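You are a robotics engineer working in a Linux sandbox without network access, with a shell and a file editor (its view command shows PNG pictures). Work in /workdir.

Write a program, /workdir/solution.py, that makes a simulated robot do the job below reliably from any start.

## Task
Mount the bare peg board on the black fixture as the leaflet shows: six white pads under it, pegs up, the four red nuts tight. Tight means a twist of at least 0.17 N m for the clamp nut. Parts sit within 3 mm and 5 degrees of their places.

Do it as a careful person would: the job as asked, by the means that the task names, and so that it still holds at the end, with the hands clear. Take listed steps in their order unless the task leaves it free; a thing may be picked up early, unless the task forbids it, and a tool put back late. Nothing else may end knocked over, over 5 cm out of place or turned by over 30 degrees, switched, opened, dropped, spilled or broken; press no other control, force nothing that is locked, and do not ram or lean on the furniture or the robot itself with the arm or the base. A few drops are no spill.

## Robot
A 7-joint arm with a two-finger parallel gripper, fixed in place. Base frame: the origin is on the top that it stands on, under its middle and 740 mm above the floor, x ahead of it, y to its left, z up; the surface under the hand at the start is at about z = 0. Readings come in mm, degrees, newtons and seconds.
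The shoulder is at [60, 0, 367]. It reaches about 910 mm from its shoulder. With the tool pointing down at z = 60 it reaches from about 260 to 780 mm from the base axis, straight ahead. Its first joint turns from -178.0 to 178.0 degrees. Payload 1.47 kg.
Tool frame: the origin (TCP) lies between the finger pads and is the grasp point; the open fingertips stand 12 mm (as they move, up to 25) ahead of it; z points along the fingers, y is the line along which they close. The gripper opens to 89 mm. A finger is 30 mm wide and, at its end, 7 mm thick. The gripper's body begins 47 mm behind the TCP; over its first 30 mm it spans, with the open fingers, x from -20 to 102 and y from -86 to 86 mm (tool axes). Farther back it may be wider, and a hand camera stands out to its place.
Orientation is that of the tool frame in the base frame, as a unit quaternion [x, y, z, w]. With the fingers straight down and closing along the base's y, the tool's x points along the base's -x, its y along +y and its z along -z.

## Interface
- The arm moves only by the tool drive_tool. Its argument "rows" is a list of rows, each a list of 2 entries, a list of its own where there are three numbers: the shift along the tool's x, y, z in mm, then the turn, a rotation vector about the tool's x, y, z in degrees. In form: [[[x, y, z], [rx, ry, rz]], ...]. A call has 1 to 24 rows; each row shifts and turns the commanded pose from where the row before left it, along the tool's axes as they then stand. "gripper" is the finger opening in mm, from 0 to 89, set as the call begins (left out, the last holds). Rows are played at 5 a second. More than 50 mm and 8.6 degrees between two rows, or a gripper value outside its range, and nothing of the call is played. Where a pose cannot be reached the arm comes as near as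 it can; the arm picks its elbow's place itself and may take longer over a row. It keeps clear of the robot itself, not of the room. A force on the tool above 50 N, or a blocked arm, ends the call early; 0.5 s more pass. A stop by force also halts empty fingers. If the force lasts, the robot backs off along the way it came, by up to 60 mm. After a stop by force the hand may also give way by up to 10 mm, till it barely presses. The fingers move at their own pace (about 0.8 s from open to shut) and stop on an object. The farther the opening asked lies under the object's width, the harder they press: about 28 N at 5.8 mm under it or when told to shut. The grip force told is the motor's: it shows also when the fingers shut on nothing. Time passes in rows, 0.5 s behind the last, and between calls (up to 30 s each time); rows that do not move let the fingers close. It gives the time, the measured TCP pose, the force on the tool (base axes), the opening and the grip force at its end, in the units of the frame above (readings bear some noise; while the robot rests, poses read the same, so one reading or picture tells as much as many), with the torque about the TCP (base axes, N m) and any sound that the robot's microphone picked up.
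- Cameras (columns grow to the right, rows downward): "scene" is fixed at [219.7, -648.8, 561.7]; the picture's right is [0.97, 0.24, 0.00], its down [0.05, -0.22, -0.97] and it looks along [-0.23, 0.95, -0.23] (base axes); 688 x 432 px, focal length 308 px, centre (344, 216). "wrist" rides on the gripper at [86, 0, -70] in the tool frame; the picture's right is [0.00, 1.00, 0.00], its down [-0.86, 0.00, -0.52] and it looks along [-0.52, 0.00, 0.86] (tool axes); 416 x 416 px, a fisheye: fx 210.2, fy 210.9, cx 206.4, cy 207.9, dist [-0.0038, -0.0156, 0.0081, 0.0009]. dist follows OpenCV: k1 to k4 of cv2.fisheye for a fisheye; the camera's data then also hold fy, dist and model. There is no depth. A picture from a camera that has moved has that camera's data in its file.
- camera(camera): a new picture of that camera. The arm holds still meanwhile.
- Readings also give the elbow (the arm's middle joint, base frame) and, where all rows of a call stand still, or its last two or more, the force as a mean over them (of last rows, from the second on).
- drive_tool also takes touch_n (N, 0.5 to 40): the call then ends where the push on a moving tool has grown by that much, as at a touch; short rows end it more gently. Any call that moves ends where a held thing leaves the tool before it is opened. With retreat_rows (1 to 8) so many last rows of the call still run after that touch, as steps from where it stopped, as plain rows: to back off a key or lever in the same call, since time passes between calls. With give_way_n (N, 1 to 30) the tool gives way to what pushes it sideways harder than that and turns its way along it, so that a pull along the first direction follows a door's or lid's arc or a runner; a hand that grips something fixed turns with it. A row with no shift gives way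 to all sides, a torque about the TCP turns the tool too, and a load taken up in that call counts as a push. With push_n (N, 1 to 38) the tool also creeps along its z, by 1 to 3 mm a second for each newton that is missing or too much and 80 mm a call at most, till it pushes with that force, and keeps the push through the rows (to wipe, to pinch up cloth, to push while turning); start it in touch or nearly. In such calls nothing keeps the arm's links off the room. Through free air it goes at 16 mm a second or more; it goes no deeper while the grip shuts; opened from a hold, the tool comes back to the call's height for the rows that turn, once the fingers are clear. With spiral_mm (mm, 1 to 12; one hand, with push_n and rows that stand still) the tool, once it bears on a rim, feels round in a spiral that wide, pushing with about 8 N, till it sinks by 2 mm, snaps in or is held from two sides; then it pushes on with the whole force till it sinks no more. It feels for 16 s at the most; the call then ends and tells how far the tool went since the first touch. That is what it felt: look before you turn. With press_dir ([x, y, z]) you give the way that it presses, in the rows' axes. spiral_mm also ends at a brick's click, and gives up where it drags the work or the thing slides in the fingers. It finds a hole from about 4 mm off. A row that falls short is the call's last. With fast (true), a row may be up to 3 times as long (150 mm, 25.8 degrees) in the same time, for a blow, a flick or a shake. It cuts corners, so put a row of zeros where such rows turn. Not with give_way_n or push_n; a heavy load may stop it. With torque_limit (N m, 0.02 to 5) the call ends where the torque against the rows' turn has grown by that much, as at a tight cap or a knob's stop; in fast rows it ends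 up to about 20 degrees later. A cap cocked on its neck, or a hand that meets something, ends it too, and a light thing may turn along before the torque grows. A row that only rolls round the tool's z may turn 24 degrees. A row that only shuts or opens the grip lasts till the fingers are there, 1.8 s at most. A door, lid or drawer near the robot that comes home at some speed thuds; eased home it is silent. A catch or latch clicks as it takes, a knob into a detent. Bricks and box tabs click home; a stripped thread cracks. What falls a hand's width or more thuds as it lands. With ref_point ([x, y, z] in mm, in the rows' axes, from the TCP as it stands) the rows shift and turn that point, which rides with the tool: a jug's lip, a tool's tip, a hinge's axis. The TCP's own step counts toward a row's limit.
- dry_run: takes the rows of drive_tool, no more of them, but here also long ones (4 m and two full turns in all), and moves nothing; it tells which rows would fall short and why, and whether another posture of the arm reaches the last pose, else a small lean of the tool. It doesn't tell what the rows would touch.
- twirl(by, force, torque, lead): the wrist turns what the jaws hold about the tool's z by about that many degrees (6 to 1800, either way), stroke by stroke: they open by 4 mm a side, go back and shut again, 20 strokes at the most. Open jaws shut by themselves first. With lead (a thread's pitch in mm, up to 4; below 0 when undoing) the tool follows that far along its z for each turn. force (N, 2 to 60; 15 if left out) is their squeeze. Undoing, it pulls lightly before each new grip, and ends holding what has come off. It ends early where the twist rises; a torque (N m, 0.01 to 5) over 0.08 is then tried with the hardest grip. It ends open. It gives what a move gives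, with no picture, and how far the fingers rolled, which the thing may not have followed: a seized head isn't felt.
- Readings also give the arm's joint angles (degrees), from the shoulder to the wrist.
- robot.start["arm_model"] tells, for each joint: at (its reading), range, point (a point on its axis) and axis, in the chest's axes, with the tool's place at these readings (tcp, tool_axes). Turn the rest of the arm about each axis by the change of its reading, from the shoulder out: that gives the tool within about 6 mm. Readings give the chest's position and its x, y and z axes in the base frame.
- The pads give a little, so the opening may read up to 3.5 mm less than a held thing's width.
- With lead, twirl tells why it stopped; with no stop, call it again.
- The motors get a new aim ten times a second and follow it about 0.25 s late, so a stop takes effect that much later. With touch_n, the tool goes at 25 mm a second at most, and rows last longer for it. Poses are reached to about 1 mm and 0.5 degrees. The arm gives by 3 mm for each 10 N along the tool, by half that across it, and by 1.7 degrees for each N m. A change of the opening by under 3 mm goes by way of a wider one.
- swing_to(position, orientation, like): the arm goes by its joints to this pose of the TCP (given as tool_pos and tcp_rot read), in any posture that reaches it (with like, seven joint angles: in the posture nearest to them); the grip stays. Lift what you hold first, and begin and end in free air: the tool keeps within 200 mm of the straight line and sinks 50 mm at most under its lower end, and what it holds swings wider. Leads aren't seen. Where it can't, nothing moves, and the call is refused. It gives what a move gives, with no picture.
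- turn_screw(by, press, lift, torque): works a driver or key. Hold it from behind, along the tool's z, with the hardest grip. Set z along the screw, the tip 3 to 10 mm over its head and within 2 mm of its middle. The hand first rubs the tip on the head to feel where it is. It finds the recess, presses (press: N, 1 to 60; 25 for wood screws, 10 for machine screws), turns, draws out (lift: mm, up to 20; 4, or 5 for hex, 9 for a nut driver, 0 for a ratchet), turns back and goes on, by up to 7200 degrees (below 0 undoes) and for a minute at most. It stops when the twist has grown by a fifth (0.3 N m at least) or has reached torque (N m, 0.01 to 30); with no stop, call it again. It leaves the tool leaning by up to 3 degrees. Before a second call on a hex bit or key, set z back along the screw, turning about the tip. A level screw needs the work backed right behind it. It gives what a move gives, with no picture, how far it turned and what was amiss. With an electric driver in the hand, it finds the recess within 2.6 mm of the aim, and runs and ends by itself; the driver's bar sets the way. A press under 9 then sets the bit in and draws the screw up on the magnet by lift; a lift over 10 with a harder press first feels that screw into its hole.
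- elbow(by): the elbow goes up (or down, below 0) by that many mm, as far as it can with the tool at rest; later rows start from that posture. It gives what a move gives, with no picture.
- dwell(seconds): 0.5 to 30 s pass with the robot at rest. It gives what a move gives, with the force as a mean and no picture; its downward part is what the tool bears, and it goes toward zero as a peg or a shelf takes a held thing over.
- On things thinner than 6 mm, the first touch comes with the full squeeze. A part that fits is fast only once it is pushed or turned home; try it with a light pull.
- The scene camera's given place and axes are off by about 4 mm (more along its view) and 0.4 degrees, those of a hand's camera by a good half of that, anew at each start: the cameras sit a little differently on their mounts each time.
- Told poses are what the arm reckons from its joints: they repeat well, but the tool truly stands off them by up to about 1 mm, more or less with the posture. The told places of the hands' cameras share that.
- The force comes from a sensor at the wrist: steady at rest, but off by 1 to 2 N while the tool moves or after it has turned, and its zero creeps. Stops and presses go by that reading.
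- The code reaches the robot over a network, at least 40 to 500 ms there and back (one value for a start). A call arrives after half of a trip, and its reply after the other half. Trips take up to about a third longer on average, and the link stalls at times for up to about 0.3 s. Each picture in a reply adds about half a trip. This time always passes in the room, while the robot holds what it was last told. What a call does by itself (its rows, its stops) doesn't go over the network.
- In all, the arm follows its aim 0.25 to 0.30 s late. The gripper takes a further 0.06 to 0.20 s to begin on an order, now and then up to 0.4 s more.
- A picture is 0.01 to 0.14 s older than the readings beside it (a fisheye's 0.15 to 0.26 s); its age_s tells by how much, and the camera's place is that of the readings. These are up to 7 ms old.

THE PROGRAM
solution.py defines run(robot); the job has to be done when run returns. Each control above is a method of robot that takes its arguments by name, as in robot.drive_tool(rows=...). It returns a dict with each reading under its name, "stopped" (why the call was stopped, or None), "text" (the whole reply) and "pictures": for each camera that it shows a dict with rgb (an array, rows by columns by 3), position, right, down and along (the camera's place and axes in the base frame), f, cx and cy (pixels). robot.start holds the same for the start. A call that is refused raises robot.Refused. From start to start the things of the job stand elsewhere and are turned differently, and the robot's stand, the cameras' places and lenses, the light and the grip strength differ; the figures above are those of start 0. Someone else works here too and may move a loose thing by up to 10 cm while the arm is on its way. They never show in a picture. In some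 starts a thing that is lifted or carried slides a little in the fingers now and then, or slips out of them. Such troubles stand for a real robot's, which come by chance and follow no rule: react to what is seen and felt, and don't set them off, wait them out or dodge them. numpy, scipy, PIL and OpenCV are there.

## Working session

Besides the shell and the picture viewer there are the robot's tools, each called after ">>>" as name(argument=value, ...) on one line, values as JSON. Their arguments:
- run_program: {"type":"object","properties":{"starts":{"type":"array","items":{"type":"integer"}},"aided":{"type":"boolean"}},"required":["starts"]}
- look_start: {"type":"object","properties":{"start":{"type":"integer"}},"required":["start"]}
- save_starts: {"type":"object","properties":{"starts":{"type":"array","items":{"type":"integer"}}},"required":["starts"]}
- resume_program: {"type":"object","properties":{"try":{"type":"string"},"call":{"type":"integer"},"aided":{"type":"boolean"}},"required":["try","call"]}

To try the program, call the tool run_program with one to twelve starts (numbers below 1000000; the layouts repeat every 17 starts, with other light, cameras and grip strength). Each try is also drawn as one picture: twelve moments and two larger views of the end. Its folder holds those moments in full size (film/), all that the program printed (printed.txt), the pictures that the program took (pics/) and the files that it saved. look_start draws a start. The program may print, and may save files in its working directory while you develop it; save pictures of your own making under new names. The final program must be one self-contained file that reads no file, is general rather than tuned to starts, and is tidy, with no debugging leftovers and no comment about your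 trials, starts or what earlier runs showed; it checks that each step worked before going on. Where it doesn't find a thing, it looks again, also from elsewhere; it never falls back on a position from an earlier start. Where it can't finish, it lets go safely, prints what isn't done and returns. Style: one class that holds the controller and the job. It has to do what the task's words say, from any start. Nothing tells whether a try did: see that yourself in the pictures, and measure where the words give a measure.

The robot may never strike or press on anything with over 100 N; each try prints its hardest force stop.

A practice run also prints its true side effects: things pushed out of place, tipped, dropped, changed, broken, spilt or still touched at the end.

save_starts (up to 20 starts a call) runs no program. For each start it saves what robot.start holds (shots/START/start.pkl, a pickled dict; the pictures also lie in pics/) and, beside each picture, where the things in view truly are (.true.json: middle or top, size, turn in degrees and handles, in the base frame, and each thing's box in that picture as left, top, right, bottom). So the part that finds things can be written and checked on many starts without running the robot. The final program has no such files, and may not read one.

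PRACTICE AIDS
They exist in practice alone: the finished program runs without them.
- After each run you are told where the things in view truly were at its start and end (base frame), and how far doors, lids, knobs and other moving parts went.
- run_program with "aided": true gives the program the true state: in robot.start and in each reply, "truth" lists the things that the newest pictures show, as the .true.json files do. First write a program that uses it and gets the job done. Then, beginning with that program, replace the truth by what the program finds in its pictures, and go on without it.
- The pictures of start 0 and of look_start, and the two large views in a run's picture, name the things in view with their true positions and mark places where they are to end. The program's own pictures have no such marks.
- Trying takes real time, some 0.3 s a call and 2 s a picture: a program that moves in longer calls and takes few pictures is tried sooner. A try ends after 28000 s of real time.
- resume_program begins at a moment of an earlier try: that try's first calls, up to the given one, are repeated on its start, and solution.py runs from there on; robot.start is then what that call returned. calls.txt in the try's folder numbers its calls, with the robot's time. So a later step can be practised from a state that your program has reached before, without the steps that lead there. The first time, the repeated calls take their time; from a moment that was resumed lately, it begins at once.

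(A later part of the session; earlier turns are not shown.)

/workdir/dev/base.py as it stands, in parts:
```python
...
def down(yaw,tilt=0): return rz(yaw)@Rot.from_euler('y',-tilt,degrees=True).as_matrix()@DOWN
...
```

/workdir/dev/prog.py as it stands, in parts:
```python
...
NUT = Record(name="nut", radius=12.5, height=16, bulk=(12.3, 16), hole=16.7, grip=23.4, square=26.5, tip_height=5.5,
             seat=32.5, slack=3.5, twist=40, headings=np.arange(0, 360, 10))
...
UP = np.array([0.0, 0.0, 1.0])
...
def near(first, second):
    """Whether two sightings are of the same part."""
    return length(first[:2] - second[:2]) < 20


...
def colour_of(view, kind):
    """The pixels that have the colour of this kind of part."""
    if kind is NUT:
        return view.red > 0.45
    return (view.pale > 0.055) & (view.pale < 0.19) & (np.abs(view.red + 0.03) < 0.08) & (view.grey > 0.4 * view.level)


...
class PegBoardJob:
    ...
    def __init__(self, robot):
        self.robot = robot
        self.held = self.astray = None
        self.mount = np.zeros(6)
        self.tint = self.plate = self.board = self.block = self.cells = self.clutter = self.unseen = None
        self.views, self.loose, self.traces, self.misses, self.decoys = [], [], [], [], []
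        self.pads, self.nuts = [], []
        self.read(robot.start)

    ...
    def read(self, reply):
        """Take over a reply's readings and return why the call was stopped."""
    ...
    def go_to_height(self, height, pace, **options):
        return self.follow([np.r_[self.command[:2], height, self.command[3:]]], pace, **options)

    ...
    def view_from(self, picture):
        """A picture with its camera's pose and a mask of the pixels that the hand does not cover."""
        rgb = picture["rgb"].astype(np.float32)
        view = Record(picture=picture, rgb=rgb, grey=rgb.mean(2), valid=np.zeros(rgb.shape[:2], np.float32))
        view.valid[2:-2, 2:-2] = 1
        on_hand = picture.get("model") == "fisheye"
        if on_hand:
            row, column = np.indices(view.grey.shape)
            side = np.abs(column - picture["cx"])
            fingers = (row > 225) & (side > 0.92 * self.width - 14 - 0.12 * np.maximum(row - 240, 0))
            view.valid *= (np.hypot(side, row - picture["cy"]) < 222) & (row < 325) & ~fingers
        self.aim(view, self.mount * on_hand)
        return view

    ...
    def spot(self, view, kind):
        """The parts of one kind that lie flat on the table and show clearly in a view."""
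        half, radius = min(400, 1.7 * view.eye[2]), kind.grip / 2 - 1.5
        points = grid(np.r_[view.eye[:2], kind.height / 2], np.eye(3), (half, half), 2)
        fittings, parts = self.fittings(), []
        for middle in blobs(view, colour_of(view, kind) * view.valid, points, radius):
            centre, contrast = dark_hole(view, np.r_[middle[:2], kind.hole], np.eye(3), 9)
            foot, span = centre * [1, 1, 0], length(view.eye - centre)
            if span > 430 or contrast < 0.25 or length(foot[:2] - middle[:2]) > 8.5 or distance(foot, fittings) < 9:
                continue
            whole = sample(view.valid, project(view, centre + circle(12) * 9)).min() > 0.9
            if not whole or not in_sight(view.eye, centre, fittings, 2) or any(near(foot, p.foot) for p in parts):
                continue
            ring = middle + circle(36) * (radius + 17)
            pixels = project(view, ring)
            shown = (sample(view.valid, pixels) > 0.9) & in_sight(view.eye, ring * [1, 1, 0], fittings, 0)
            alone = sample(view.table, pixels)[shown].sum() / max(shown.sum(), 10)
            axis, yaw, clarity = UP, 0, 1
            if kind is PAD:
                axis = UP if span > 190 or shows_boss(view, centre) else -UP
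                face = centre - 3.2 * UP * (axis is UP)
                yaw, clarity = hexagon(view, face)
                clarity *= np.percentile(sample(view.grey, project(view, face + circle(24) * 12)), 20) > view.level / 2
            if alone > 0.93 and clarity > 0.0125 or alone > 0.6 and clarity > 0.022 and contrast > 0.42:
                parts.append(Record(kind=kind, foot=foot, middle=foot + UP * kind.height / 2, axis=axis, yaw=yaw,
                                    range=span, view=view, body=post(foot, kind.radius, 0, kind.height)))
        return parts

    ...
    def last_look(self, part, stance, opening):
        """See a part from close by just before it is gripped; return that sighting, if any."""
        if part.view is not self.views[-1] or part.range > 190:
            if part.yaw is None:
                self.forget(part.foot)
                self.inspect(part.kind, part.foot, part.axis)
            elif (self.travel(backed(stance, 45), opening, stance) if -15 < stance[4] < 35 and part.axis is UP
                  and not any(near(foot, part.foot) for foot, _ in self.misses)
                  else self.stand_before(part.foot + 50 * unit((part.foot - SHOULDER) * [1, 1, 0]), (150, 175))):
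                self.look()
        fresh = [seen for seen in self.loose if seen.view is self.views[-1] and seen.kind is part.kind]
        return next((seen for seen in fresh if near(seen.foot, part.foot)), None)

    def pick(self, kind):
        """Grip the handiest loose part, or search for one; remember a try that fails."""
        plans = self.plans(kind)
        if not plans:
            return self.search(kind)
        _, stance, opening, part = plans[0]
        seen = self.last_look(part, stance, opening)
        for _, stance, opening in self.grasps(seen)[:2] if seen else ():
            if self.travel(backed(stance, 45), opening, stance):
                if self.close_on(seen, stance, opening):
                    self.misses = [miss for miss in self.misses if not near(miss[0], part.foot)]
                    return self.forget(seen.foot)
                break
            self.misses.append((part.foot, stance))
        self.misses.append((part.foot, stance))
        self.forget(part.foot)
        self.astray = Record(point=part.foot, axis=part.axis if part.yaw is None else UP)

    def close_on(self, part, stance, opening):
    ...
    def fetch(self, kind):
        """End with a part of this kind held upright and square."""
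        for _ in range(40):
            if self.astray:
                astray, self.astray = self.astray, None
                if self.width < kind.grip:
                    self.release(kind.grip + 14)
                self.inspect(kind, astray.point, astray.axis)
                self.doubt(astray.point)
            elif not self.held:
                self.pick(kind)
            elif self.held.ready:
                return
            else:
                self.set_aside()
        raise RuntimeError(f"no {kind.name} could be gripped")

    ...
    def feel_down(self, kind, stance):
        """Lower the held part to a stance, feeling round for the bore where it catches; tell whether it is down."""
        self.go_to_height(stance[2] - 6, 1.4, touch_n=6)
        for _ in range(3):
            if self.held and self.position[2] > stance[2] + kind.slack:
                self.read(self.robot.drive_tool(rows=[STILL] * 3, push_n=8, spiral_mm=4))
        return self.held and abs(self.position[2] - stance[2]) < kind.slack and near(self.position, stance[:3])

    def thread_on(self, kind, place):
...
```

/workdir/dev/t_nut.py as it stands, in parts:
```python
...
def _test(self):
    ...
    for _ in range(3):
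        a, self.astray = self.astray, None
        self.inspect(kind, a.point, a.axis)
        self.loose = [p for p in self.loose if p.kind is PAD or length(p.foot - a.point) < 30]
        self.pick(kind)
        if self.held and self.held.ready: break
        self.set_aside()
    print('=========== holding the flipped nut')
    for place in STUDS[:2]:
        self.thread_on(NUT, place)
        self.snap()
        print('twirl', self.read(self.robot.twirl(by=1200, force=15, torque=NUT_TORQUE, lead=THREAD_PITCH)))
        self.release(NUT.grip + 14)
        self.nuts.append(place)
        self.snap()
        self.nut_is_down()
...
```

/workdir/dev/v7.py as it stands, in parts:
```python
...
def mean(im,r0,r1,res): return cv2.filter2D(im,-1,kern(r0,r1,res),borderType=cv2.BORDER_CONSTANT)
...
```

```bash
cd /workdir; cat dev/o1.py; echo ------; cat dev/o4.py; ls runs/013_start0
```

```text
import sys,pickle,glob,os,time; sys.path.insert(0,'dev')
import numpy as np, cv2
from prog import *
np.set_printoptions(precision=2,suppress=True,linewidth=200)
def L(s,n): return pickle.load(open(f'runs/013_start{s}/{n}.pkl','rb'))
def setup(s):
    st=L(s,'start'); j=PegBoardJob(Record(start=st))
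    b=[t for t in st['truth'] if 'bare' in t['name']][0]; f=np.array(b['centre'])-spin(b['yaw'])@[275,0,0]
    def V(n):
        j.width=48 if n[:3] in('pad','nut') else 89; o=L(s,n); v=j.view_from(o['pictures']['wrist']); v.truth=o['truth']; v.name=n
        if j.tint is not None: j.develop(v)
        return v
    hi=V('high'); t=time.time()
    sc,c,yaw=dark_rectangles(hi,PLATE,f+[20,-15,0],260,4)[0]
    j.plate=Record(centre=c,yaw=yaw); j.plate=j.fit_plate([hi],(10,4),False)
    j.cells=grid(j.plate.centre*[1,1,0],np.eye(3),(EXTENT,EXTENT),CELL); j.develop(hi); j.chart()
    j.unseen=np.ones(j.cells.shape[:2],bool); j.calibrate([hi]); j.review([hi]); t1=time.time()
    t2=time.time()
    cal=[V(f'cal{i}') for i in range(6)]+[V(f'ring{i}') for i in range(3)]
    j.calibrate(cal); j.review([hi]+cal)
    j.view_board=lambda g: j.locate_board(V('brd1'),g,120)
    j.find_board([hi] if s!=13 else [hi,V('cal2'),V('cal4')]); j.review([hi]+cal); t3=time.time()
    print(s,'rect',round(sc,2),'plate',(j.plate.centre-f)[:2],round(wrap(j.plate.yaw-b['yaw'],180),2),'board',j.board.centre-b['centre'],round(wrap(yaw_of(j.board.axes)-b['yaw'],180),1),'t',round(t1-t,1),round(t2-t1,1),round(t3-t2,1),len(j.loose))
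    return j,V,f,hi
if __name__=='__main__':
    tiles=[]
    for s in [0,2,4,5,6,7,8,9,13,14]:
        j,V,f,hi=setup(s); off=(j.plate.centre-f)[:2]
        T=[t for t in hi.truth if t['name'] in('spacer pad','clamp nut')]
        img=np.uint8(np.clip(255-(j.clutter<0).sum(0)*12-60*(j.clutter[0]<0),0,255)); img=cv2.cvtColor(img,cv2.COLOR_GRAY2BGR)
        img[distance(j.cells+[0,0,10],j.fittings())<0]=(255,150,0); img[distance(j.cells+[0,0,70],j.fittings())<0]=(150,150,0)
        for p in j.loose: cv2.circle(img,tuple(map(int,j.cell(p.foot))),4,(0,0,255) if p.kind is NUT else (0,180,0),-1)
        for t in T: cv2.circle(img,tuple(map(int,j.cell(np.array(t['centre'])))),7,(255,0,255),1)
        tiles.append(img[::-1])
        for n in [os.path.basename(x)[:-4] for x in sorted(glob.glob(f'runs/013_start{s}/*.pkl'))]:
            if n in('start','scene'): continue
            v=V(n)
            for kind in(PAD,NUT):
                TT=[t for t in v.truth if t['name'].endswith(kind.name)]; used=set()
                for d in j.spot(v,kind):
                    e=[length(d.foot[:2]-off-t['centre'][:2]) for t in TT]; k=int(np.argmin(e)) if e else -1
                    if k<0 or e[k]>6: print('   FALSE',n,kind.name,d.foot,round(d.range),e[k] if e else None)
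                    else: used.add(k)
                for k,t in enumerate(TT):
                    c=np.array(t['centre'],float); rng=length(v.eye-c); ang=np.degrees(np.arccos((v.eye[2]-7)/rng))
                    if k not in used and ang<48 and rng<340 and sample(v.valid,project(v,c+circle(4)*20)).min()>0.9 and in_sight(v.eye,c+[0,0,8],j.fittings(),2): print('   miss',n,kind.name,c,round(rng),round(ang))
    cv2.imwrite('dev/a.png',cv2.resize(np.vstack([np.hstack(tiles[:5]),np.hstack(tiles[5:])]),None,fx=1.2,fy=1.2))
------
import sys; sys.path.insert(0,'dev')
src=open('dev/prog.py').read()
src=src.replace("body=post(foot, kind.radius, floor, floor + kind.height), failed=[]","body=post(foot, kind.radius, floor, floor + kind.height), failed=[], dbg=[contrast, clarity*100, (sample(view.valid, pixels) > 0.9).mean(), shown.mean(), sample(view.table, pixels)[shown].mean(), length(centre[:2]-middle[:2]), np.median(sample(view.grey,project(view,centre+circle(12)*10)))/view.level, sample(view.table,project(view,middle+circle(24)*(radius+10))).mean()]")
open('dev/prog_dbg.py','w').write(src)
exec(open('dev/o1.py').read().split("if __name__")[0].replace('from prog import','from prog_dbg import'))
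rec=[];tiles=[]
for s in [0,2,4,5,6,7,8,9,13,14]:
    j,V,f,hi=setup(s); off=(j.plate.centre-f)[:2]
    T=[t for t in hi.truth if t['name'] in('spacer pad','clamp nut')]
    img=np.uint8(np.clip(255-(j.clutter<0).sum(0)*10-60*(j.clutter[0]<0),0,255)); img=cv2.cvtColor(img,cv2.COLOR_GRAY2BGR)
    img[distance(j.cells+[0,0,10],j.fittings())<0]=(255,150,0); img[distance(j.cells+[0,0,70],j.fittings())<0]=(150,150,0)
    for p in j.loose: cv2.circle(img,tuple(map(int,j.cell(p.foot))),4,(0,0,255) if p.kind is NUT else (0,180,0),-1)
    for t in T: cv2.circle(img,tuple(map(int,j.cell(np.array(t['centre'])))),7,(255,0,255),1)
    tiles.append(img[::-1])
    for n in [os.path.basename(x)[:-4] for x in sorted(glob.glob(f'runs/013_start{s}/*.pkl'))]:
        if n in('start','scene'): continue
        v=V(n)
        for kind in(PAD,NUT):
            TT=[t for t in v.truth if t['name'].endswith(kind.name)]; used=set()
            for d in j.spot(v,kind):
                e=[length(d.foot[:2]-off-t['centre'][:2]) for t in TT]; k=int(np.argmin(e)) if e else -1
                if k<0 or e[k]>5: print('   FALSE',n,kind.name,d.foot,round(d.range),round(e[k]) if e else None,np.array(d.dbg))
                else: used.add(k); rec.append([kind is PAD,n[:3] in('pad','nut') and d.range<190]+d.dbg)
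            for k,t in enumerate(TT):
                c=np.array(t['centre'],float); rng=length(v.eye-c); ang=np.degrees(np.arccos((v.eye[2]-7)/rng))
                if k not in used and ang<48 and rng<340 and sample(v.valid,project(v,c+circle(4)*20)).min()>0.9 and in_sight(v.eye,c+[0,0,8],j.fittings(),2): print('   miss',n,kind.name,c,round(rng),round(ang))
rec=np.array(rec,float)
for k in(1,0):
    for h in(0,1):
        m=rec[(rec[:,0]==k)&(rec[:,1]==h)][:,2:]; print('pad' if k else 'nut','hover' if h else '',len(m)); print(np.percentile(m,[0,3,10,50,100],axis=0))
cv2.imwrite('dev/a.png',cv2.resize(np.vstack([np.hstack(tiles[:5]),np.hstack(tiles[5:])]),None,fx=1.2,fy=1.2))
brd0.pkl
brd0.png
brd1.pkl
brd1.png
cal0.pkl
cal0.png
cal1.pkl
cal1.png
cal2.pkl
cal2.png
cal3.pkl
cal3.png
cal4.pkl
cal4.png
cal5.pkl
cal5.png
calls.txt
film
film.png
high.pkl
high.png
nut0.pkl
nut0.png
nut1.pkl
nut1.png
pad0.pkl
pad0.png
pad1.pkl
pad1.png
pad2.pkl
pad2.png
pics
printed.txt
ring0.pkl
ring0.png
ring1.pkl
ring1.png
ring2.pkl
ring2.png
scene.pkl
scene.png
solution.py
start.pkl
```

```bash
cd /workdir; python dev/o1.py > /tmp/o1_before.txt 2>&1; python - <<'EOF'
s=open('dev/prog.py').read()
def rep(old,new):
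    global s
    assert s.count(old)==1,(s.count(old),old); s=s.replace(old,new)
rep('''    return (view.pale > 0.055) & (view.pale < 0.19) & (np.abs(view.red + 0.03) < 0.08) & (view.grey > 0.4 * view.level)
''','''    lit = (view.grey > 0.4 * view.level) & (cv2.dilate(view.grey, np.ones((15, 15))) > 0.66 * view.level)
    return lit & (view.pale > 0.055) & (view.pale < 0.19) & (np.abs(view.red + 0.03) < 0.08)
''')
rep('''        view = Record(picture=picture, rgb=rgb, grey=rgb.mean(2), valid=np.zeros(rgb.shape[:2], np.float32))
''','''        view = Record(picture=picture, reply=self.reply, rgb=rgb, grey=rgb.mean(2), valid=np.zeros_like(rgb[..., 0]))
''')
rep('''        if part.view is not self.views[-1] or part.range > 190:
''','''        if part.view.reply is not self.reply or part.range > 190:
''')
rep('''if seen.view is self.views[-1] and seen.kind is part.kind]''','''if seen.view.reply is self.reply and seen.kind is part.kind]''')
rep('''        self.views, self.loose, self.traces, self.misses, self.decoys = [], [], [], [], []
''','''        self.views, self.loose, self.traces, self.misses, self.decoys, self.inverted = [], [], [], [], [], []
''')
rep('''            axis, yaw, clarity = UP, 0, 1
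''','''            axis, yaw, clarity = -UP if any(near(foot, point) for point in self.inverted) else UP, 0, 1
''')
rep('''        self.astray = Record(point=part.foot, axis=part.axis if part.yaw is None else UP)
''','''        self.astray = Record(point=part.foot, axis=part.axis)
''')
rep('''                astray, self.astray = self.astray, None
''','''                astray, self.astray = self.astray, None
                self.inverted = [astray.point] if astray.axis[2] < -0.5 else []
''')
rep('''        """Lower the held part to a stance, feeling round for the bore where it catches; tell whether it is down."""
        self.go_to_height(stance[2] - 6, 1.4, touch_n=6)
''','''        """Lower the held part to a stance, feeling round for the bore where it catches; tell whether it is down.

        A nut that slides past the start of the thread is upside down.
        """
        if self.go_to_height(stance[2] - 5.5, 1.4, touch_n=6) and kind is NUT and self.held:
            self.held.axis = -self.held.axis
''')
open('dev/prog.py','w').write(s)
EOF
python dev/o1.py > /tmp/o1_after.txt 2>&1; diff <(sed 's/ t [0-9. ]*$//' /tmp/o1_before.txt) <(sed 's/ t [0-9. ]*$//' /tmp/o1_after.txt); cat /tmp/o1_after.txt; grep -h -A2 ">feel_down" runs/017_start3/printed.txt runs/015*/printed.txt | cut -c1-170
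```

```text
Still running in the background as job /tmp/bash_jobs.1000/ddc42d2211cd (pid 4360).
```

```bash
J=/tmp/bash_jobs.1000/ddc42d2211cd; ls $J; cat $J/rc 2>/dev/null; cat $J/stdout $J/stderr; echo ---; cat /tmp/o1_before.txt | head -60; ps aux --sort=-%cpu | head -5; cd /workdir; grep -n "inverted\|view.reply" dev/prog.py
```

```text
pid
rc
stderr
stdout
waiter
0
/workdir/dev/o1.py:45: RuntimeWarning: invalid value encountered in arccos
  c=np.array(t['centre'],float); rng=length(v.eye-c); ang=np.degrees(np.arccos((v.eye[2]-7)/rng))
0 rect 0.83 plate [-1.16 -0.73] 0.08 board [-0.84 -0.89  0.2 ] 0.0 t 0.3 0.0 7.3 10
2 rect 0.85 plate [ 0.49 -0.2 ] -0.15 board [ 0.21 -0.57  0.8 ] -0.2 t 0.3 0.0 13.8 9
   miss cal0 nut [587. 251.   8.] 328 33
   miss cal0 nut [577. 320.   8.] 321 31
   miss cal1 nut [587. 251.   8.] 265 43
   miss cal2 nut [587. 251.   8.] 319 34
   miss cal4 nut [587. 251.   8.] 319 34
   miss cal4 nut [577. 320.   8.] 313 32
4 rect 0.88 plate [0.41 1.13] 0.11 board [-0.29  0.67  0.33] 0.1 t 0.3 0.0 24.7 10
5 rect 0.83 plate [ 0.29 -0.79] -0.39 board [ 0.52 -0.92  1.45] -0.4 t 0.3 0.0 13.3 9
   miss cal0 nut [571. 309.   8.] 320 30
   miss cal4 nut [571. 309.   8.] 310 31
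6 rect 0.78 plate [-1.44  0.45] 0.07 board [-0.89  0.41  1.5 ] 0.1 t 0.3 0.0 21.4 10
   miss cal4 nut [608. -76.   8.] 306 30
   miss nut1 nut [ 560. -222.    8.] 164 38
7 rect 0.77 plate [-0.62  0.71] -0.04 board [-0.89  0.74  0.03] -0.1 t 0.3 0.0 9.9 10
   miss cal0 nut [482.  96.   8.] 323 30
   miss cal2 nut [723. 323.   8.] 324 34
   miss cal4 nut [723. 323.   8.] 325 34
8 rect 0.85 plate [1.04 0.75] -0.12 board [1.51 0.25 0.76] -0.1 t 0.3 0.0 13.8 9
9 rect 0.86 plate [-0.22 -0.15] -0.02 board [-0.24 -0.45  0.86] -0.0 t 0.3 0.0 17.3 10
13 rect 0.78 plate [-0.63 -0.51] 0.01 board [-0.5  -0.24  0.65] 0.2 t 0.3 0.0 12.1 8
14 rect 0.84 plate [-1.89  0.31] -0.08 board [-1.54 -0.01  0.5 ] -0.1 t 0.3 0.0 19.8 10
>feel_down pad [437.9 290.2  38.5  30.1   0.    0. ]
    #59 drive 17 {'touch_n': 6} t=77.3 p=[437.8, 290.5, 38.8] w=30.8 g=21.9 F=[0.2, 0.4, 0.2] j=[39, 34, -1, 125, 3, 21, 5] stopped in row 14: the force on the tool chang
<feel_down True 
--
>feel_down pad [381.9 290.   38.6  30.1   0.    0. ]
    #75 drive 17 {'touch_n': 6} t=100.7 p=[382.8, 290.7, 38.6] w=30.8 g=21.9 F=[0.0, -0.5, 1.0] j=[40, 30, 2, 134, -3, 16, 14] stopped in row 15: the force on the tool ch
<feel_down True 
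--
>feel_down pad [493.7 346.3  38.6  30.1   0.    0. ]
    #95 drive 24 {'touch_n': 6} t=127.9 p=[494.5, 346.5, 38.7] w=30.8 g=21.8 F=[-1.0, -0.6, 2.8] j=[32, 44, 6, 106, -8, 31, 14]   
    #96 drive 5 {'touch_n': 6} t=129.2 p=[494.4, 346.5, 38.8] w=30.8 g=21.5 F=[0.0, 0.2, 0.2] j=[32, 44, 6, 106, -9, 31, 14] stopped in row 4: the force on the tool chang
--
>feel_down pad [326.  233.9  38.5  30.1   0.    0. ]
    #112 drive 24 {'touch_n': 6} t=154.7 p=[325.8, 233.4, 38.6] w=30.8 g=21.5 F=[0.0, 0.0, 0.7] j=[34, 23, 4, 151, -12, 6, 20] stopped in row 24: the force on the tool ch
<feel_down True 
--
>feel_down pad [325.7 345.9  38.4  30.1   0.    0. ]
    #162 drive 24 {'touch_n': 6} t=207.7 p=[329.3, 348.1, 62.5] w=30.8 g=21.4 F=[-0.4, 0.2, 0.5] j=[39, 27, 11, 134, -15, 20, 33] stopped in row 9: the force on the tool 
    #163 drive 3 {'push_n': 8, 'spiral_mm': 4} t=213.8 p=[325.5, 346.1, 37.0] w=30.8 g=22.1 F=[-0.5, 0.1, 0.8] j=[41, 31, 10, 133, -16, 17, 34] stopped in row 3: it sank 
--
>feel_down pad [494.  234.3  39.6  30.1   0.    0. ]
    #192 drive 24 {'touch_n': 6} t=270.5 p=[493.9, 233.7, 39.4] w=30.8 g=22.4 F=[-1.8, -0.2, 4.9] j=[55, 40, -25, 120, 36, 28, -27]   
    #193 drive 4 {'touch_n': 6} t=271.7 p=[493.8, 233.6, 39.4] w=30.8 g=21.4 F=[-0.2, 0.1, 0.5] j=[55, 40, -25, 120, 36, 28, -27] stopped in row 3: the force on the tool 
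--
>feel_down nut [493.7 346.3  62.9  80.1   0.    0. ]
    #242 drive 14 {'touch_n': 6} t=340.2 p=[493.3, 345.5, 63.0] w=23.9 g=21.5 F=[0.1, -0.1, 0.3] j=[62, 44, -25, 106, 30, 37, -61] stopped in row 12: the force on the too
<feel_down True 
--
>feel_down nut [326.  233.9  63.2  80.1   0.    0. ]
    #280 drive 14 {'touch_n': 6} t=539.1 p=[325.4, 233.8, 63.2] w=23.2 g=21.9 F=[-0.8, 0.0, 0.2] j=[28, 18, 10, 152, -15, 12, -28] stopped in row 10: the force on the too
<feel_down True 
--
>feel_down nut [325.7 345.9  63.   90.1   0.    0. ]
    #317 drive 14 {'touch_n': 6} t=733.5 p=[325.7, 346.2, 63.3] w=24.3 g=21.9 F=[-0.6, 0.0, 0.2] j=[31, 28, 19, 134, -24, 22, -20] stopped in row 10: the force on the too
<feel_down True 
--
>feel_down nut [494.  234.3  63.3  70.1   0.    0. ]
    #345 drive 14 {'touch_n': 6} t=916.7 p=[493.4, 234.0, 63.4] w=23.2 g=21.6 F=[-0.3, 0.2, 0.3] j=[18, 33, 10, 122, -13, 26, -32] stopped in row 12: the force on the too
<feel_down True 
--
>feel_down pad [538.1 288.5  39.5  29.9   0.    0. ]
    #73 drive 17 {'touch_n': 6} t=103.7 p=[538.4, 288.8, 39.4] w=30.7 g=28.0 F=[-0.4, 0.2, 0.5] j=[21, 45, 10, 105, -14, 31, 11] stopped in row 16: the force on the tool 
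<feel_down True 
--
>feel_down pad [482.1 288.5  39.5  29.9   0.    0. ]
    #107 drive 17 {'touch_n': 6} t=153.4 p=[482.1, 288.4, 39.3] w=30.7 g=27.4 F=[0.1, -0.2, 0.4] j=[24, 39, 9, 117, -14, 26, 14] stopped in row 15: the force on the tool 
<feel_down True 
--
>feel_down pad [594.2 344.4  39.   89.9   0.    0. ]
    #126 drive 24 {'touch_n': 6} t=182.6 p=[594.1, 344.8, 38.4] w=30.7 g=27.9 F=[1.2, -0.3, 1.5] j=[17, 59, 21, 81, -25, 45, -43]   
    #127 drive 4 {'touch_n': 6} t=183.9 p=[594.1, 345.0, 38.4] w=30.7 g=28.2 F=[0.1, -0.4, 1.3] j=[17, 59, 21, 81, -25, 45, -43] stopped in row 4: the force on the tool c
--
>feel_down pad [426.  232.6  39.   29.9   0.    0. ]
    #142 drive 24 {'touch_n': 6} t=207.8 p=[426.2, 232.5, 53.6] w=30.7 g=27.6 F=[-0.2, 0.0, 0.8] j=[21, 28, 10, 135, -15, 18, 14] stopped in row 16: the force on the tool
    #143 drive 3 {'push_n': 8, 'spiral_mm': 4} t=211.0 p=[425.4, 233.1, 38.9] w=30.7 g=27.7 F=[-0.1, 0.1, 0.5] j=[21, 30, 9, 134, -16, 17, 14] stopped in row 3: it sank a
--
>feel_down pad [426.2 344.6  38.5  29.9   0.    0. ]
    #194 drive 24 {'touch_n': 6} t=290.9 p=[427.0, 345.2, 38.3] w=30.7 g=28.5 F=[-0.8, -0.5, 3.3] j=[36, 38, 6, 119, -10, 24, 20]   
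    #195 drive 4 {'touch_n': 6} t=292.2 p=[427.1, 345.0, 38.4] w=30.7 g=27.9 F=[-0.1, -0.2, 0.7] j=[36, 38, 6, 119, -10, 24, 20] stopped in row 4: the force on the tool c
--
>feel_down pad [594.  232.4  38.4  29.9   0.    0. ]
    #214 drive 24 {'touch_n': 6} t=322.0 p=[594.8, 232.5, 53.5] w=30.7 g=28.2 F=[-0.3, -0.1, 0.6] j=[31, 46, -8, 99, 10, 36, -13] stopped in row 16: the force on the tool
    #215 drive 3 {'push_n': 8, 'spiral_mm': 4} t=329.1 p=[593.7, 233.2, 38.4] w=30.7 g=27.5 F=[0.2, -0.8, 1.0] j=[31, 48, -8, 99, 10, 34, -13] stopped in row 3: it sank a
--
>feel_down nut [594.2 344.4  63.   69.9   0.    0. ]
    #263 drive 14 {'touch_n': 6} t=399.2 p=[594.8, 344.4, 62.9] w=24.8 g=28.0 F=[-0.1, -0.1, 0.6] j=[31, 53, 2, 82, -2, 45, -36] stopped in row 13: the force on the tool 
<feel_down True 
--
>feel_down pad [539.  239.6  39.2  30.    0.    0. ]
    #55 drive 17 {'touch_n': 6} t=79.3 p=[539.3, 240.2, 39.0] w=30.7 g=27.9 F=[0.4, 0.1, 0.0] j=[14, 42, 12, 110, -18, 29, 9] stopped in row 16: the force on the tool cha
<feel_down True 
--
>feel_down pad [483.  239.6  38.7  30.    0.    0. ]
    #70 drive 17 {'touch_n': 6} t=103.5 p=[483.9, 240.3, 38.6] w=30.7 g=27.8 F=[-0.2, -0.1, 0.7] j=[16, 36, 12, 122, -18, 23, 13] stopped in row 15: the force on the tool
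<feel_down True 
--
>feel_down pad [595.  295.6  38.9  30.    0.    0. ]
    #89 drive 24 {'touch_n': 6} t=134.1 p=[595.2, 296.1, 38.9] w=30.7 g=27.9 F=[-1.0, -0.6, 3.8] j=[20, 52, 10, 90, -13, 39, 7]   
    #90 drive 4 {'touch_n': 6} t=135.5 p=[595.2, 296.0, 38.9] w=30.7 g=27.8 F=[-0.3, -0.2, 0.8] j=[20, 52, 10, 90, -13, 39, 7] stopped in row 4: the force on the tool cha
--
>feel_down pad [427.  183.6  39.   30.    0.    0. ]
    #105 drive 24 {'touch_n': 6} t=158.6 p=[427.2, 184.0, 53.6] w=30.7 g=28.7 F=[0.1, 0.2, 0.1] j=[15, 25, 10, 140, -15, 16, 7] stopped in row 14: the force on the tool c
    #106 drive 3 {'push_n': 8, 'spiral_mm': 4} t=176.8 p=[426.9, 184.1, 39.2] w=30.7 g=28.6 F=[7.5, 3.6, 5.3] j=[16, 28, 8, 140, -16, 12, 8]   
--
>feel_down pad [427.  295.6  39.4  30.    0.    0. ]
    #121 drive 24 {'touch_n': 6} t=202.3 p=[427.4, 296.5, 39.4] w=30.7 g=27.4 F=[-0.2, 0.1, 0.6] j=[27, 34, 10, 126, -15, 22, 20] stopped in row 24: the force on the tool
<feel_down True 
--
>feel_down pad [595.  183.6  39.   30.    0.    0. ]
    #136 drive 24 {'touch_n': 6} t=230.8 p=[594.5, 183.1, 53.7] w=30.7 g=27.7 F=[-0.3, 0.0, 0.9] j=[11, 43, 8, 104, -10, 33, -5] stopped in row 15: the force on the tool 
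    #137 drive 3 {'push_n': 8, 'spiral_mm': 4} t=235.8 p=[594.0, 184.1, 39.0] w=30.7 g=27.7 F=[-0.4, -0.4, 1.0] j=[12, 45, 7, 103, -10, 32, -4] stopped in row 3: it sank 
--
>feel_down nut [595.  295.6  63.   70.    0.    0. ]
    #185 drive 14 {'touch_n': 6} t=309.8 p=[594.5, 296.5, 63.0] w=23.2 g=28.5 F=[-0.4, 0.2, 0.3] j=[17, 50, 14, 91, -17, 42, -31] stopped in row 12: the force on the tool
<feel_down True 
---
/workdir/dev/o1.py:45: RuntimeWarning: invalid value encountered in arccos
  c=np.array(t['centre'],float); rng=length(v.eye-c); ang=np.degrees(np.arccos((v.eye[2]-7)/rng))
0 rect 0.83 plate [-1.16 -0.73] 0.08 board [-0.84 -0.89  0.2 ] 0.0 t 0.3 0.0 6.6 10
2 rect 0.85 plate [ 0.49 -0.2 ] -0.15 board [ 0.21 -0.57  0.8 ] -0.2 t 0.3 0.0 14.0 9
   miss cal0 nut [587. 251.   8.] 328 33
   miss cal0 nut [577. 320.   8.] 321 31
   miss cal1 nut [587. 251.   8.] 265 43
   miss cal2 nut [587. 251.   8.] 319 34
   miss cal4 nut [587. 251.   8.] 319 34
   miss cal4 nut [577. 320.   8.] 313 32
4 rect 0.88 plate [0.41 1.13] 0.11 board [-0.29  0.67  0.33] 0.1 t 0.3 0.0 26.7 10
5 rect 0.83 plate [ 0.29 -0.79] -0.39 board [ 0.52 -0.92  1.45] -0.4 t 0.3 0.0 12.0 9
   miss cal0 nut [571. 309.   8.] 320 30
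   miss cal4 nut [571. 309.   8.] 310 31
6 rect 0.78 plate [-1.44  0.45] 0.07 board [-0.89  0.41  1.5 ] 0.1 t 0.2 0.0 18.1 10
   miss cal4 nut [608. -76.   8.] 306 30
   miss nut1 nut [ 560. -222.    8.] 164 38
7 rect 0.77 plate [-0.62  0.71] -0.04 board [-0.89  0.74  0.03] -0.1 t 0.3 0.0 9.6 10
   miss cal0 nut [482.  96.   8.] 323 30
   miss cal2 nut [723. 323.   8.] 324 34
   miss cal4 nut [723. 323.   8.] 325 34
8 rect 0.85 plate [1.04 0.75] -0.12 board [1.51 0.25 0.76] -0.1 t 0.3 0.0 14.0 9
9 rect 0.86 plate [-0.22 -0.15] -0.02 board [-0.24 -0.45  0.86] -0.0 t 0.3 0.0 18.6 10
13 rect 0.78 plate [-0.63 -0.51] 0.01 board [-0.5  -0.24  0.65] 0.2 t 0.3 0.0 11.5 8
14 rect 0.84 plate [-1.89  0.31] -0.08 board [-1.54 -0.01  0.5 ] -0.1 t 0.3 0.0 21.5 10
USER       PID %CPU %MEM    VSZ   RSS TTY      STAT START   TIME COMMAND
root         1  0.2  0.3  65600 13396 ?        S<Ll Dec22   0:40 /process_api --firecracker-init --addr 0.0.0.0:2024 --max-ws-buffer-size 32768 --block-local-connections --log-vsock-port 5002 --control-vsock-port 5001 --listen-vsock-port 2024 --tcp-readiness-only --auth-required
root      3479  0.2  0.0      0     0 ?        I    00:02   0:10 [kdamond.0]
root      3925  0.0  0.0      0     0 ?        I    00:33   0:00 [kworker/1:1-virtio_vsock]
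406:        self.views, self.loose, self.traces, self.misses, self.decoys, self.inverted = [], [], [], [], [], []
692:            axis, yaw, clarity = -UP if any(near(foot, point) for point in self.inverted) else UP, 0, 1
959:        if part.view.reply is not self.reply or part.range > 190:
967:        fresh = [seen for seen in self.loose if seen.view.reply is self.reply and seen.kind is part.kind]
1042:                self.inverted = [astray.point] if astray.axis[2] < -0.5 else []
```

```bash
cd /workdir; python - <<'EOF'
s=open('dev/prog.py').read()
def rep(old,new):
    global s
    assert s.count(old)==1,(s.count(old),old); s=s.replace(old,new)
rep('''        if self.go_to_height(stance[2] - 5.5, 1.4, touch_n=6) and kind is NUT and self.held:
            self.held.axis = -self.held.axis
''','''        self.go_to_height(stance[2] - 6, 1.4, touch_n=6)
''')
rep('''        return self.held and abs(self.position[2] - stance[2]) < kind.slack and near(self.position, stance[:3])
''','''        if self.held and kind is NUT and self.position[2] < stance[2] - kind.slack:
            self.held.axis = -self.held.axis
        return self.held and abs(self.position[2] - stance[2]) < kind.slack and near(self.position, stance[:3])
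''')
open('dev/prog.py','w').write(s)
t=open('dev/t_nut.py').read().replace('STUDS[:2]','STUDS[:1]').replace("by=1200","by=300")
open('dev/t_nut.py','w').write(t)
EOF
cat dev/prog.py dev/log.py dev/t_nut.py > solution.py; python -c "import solution"
```

```text
(no output)
```

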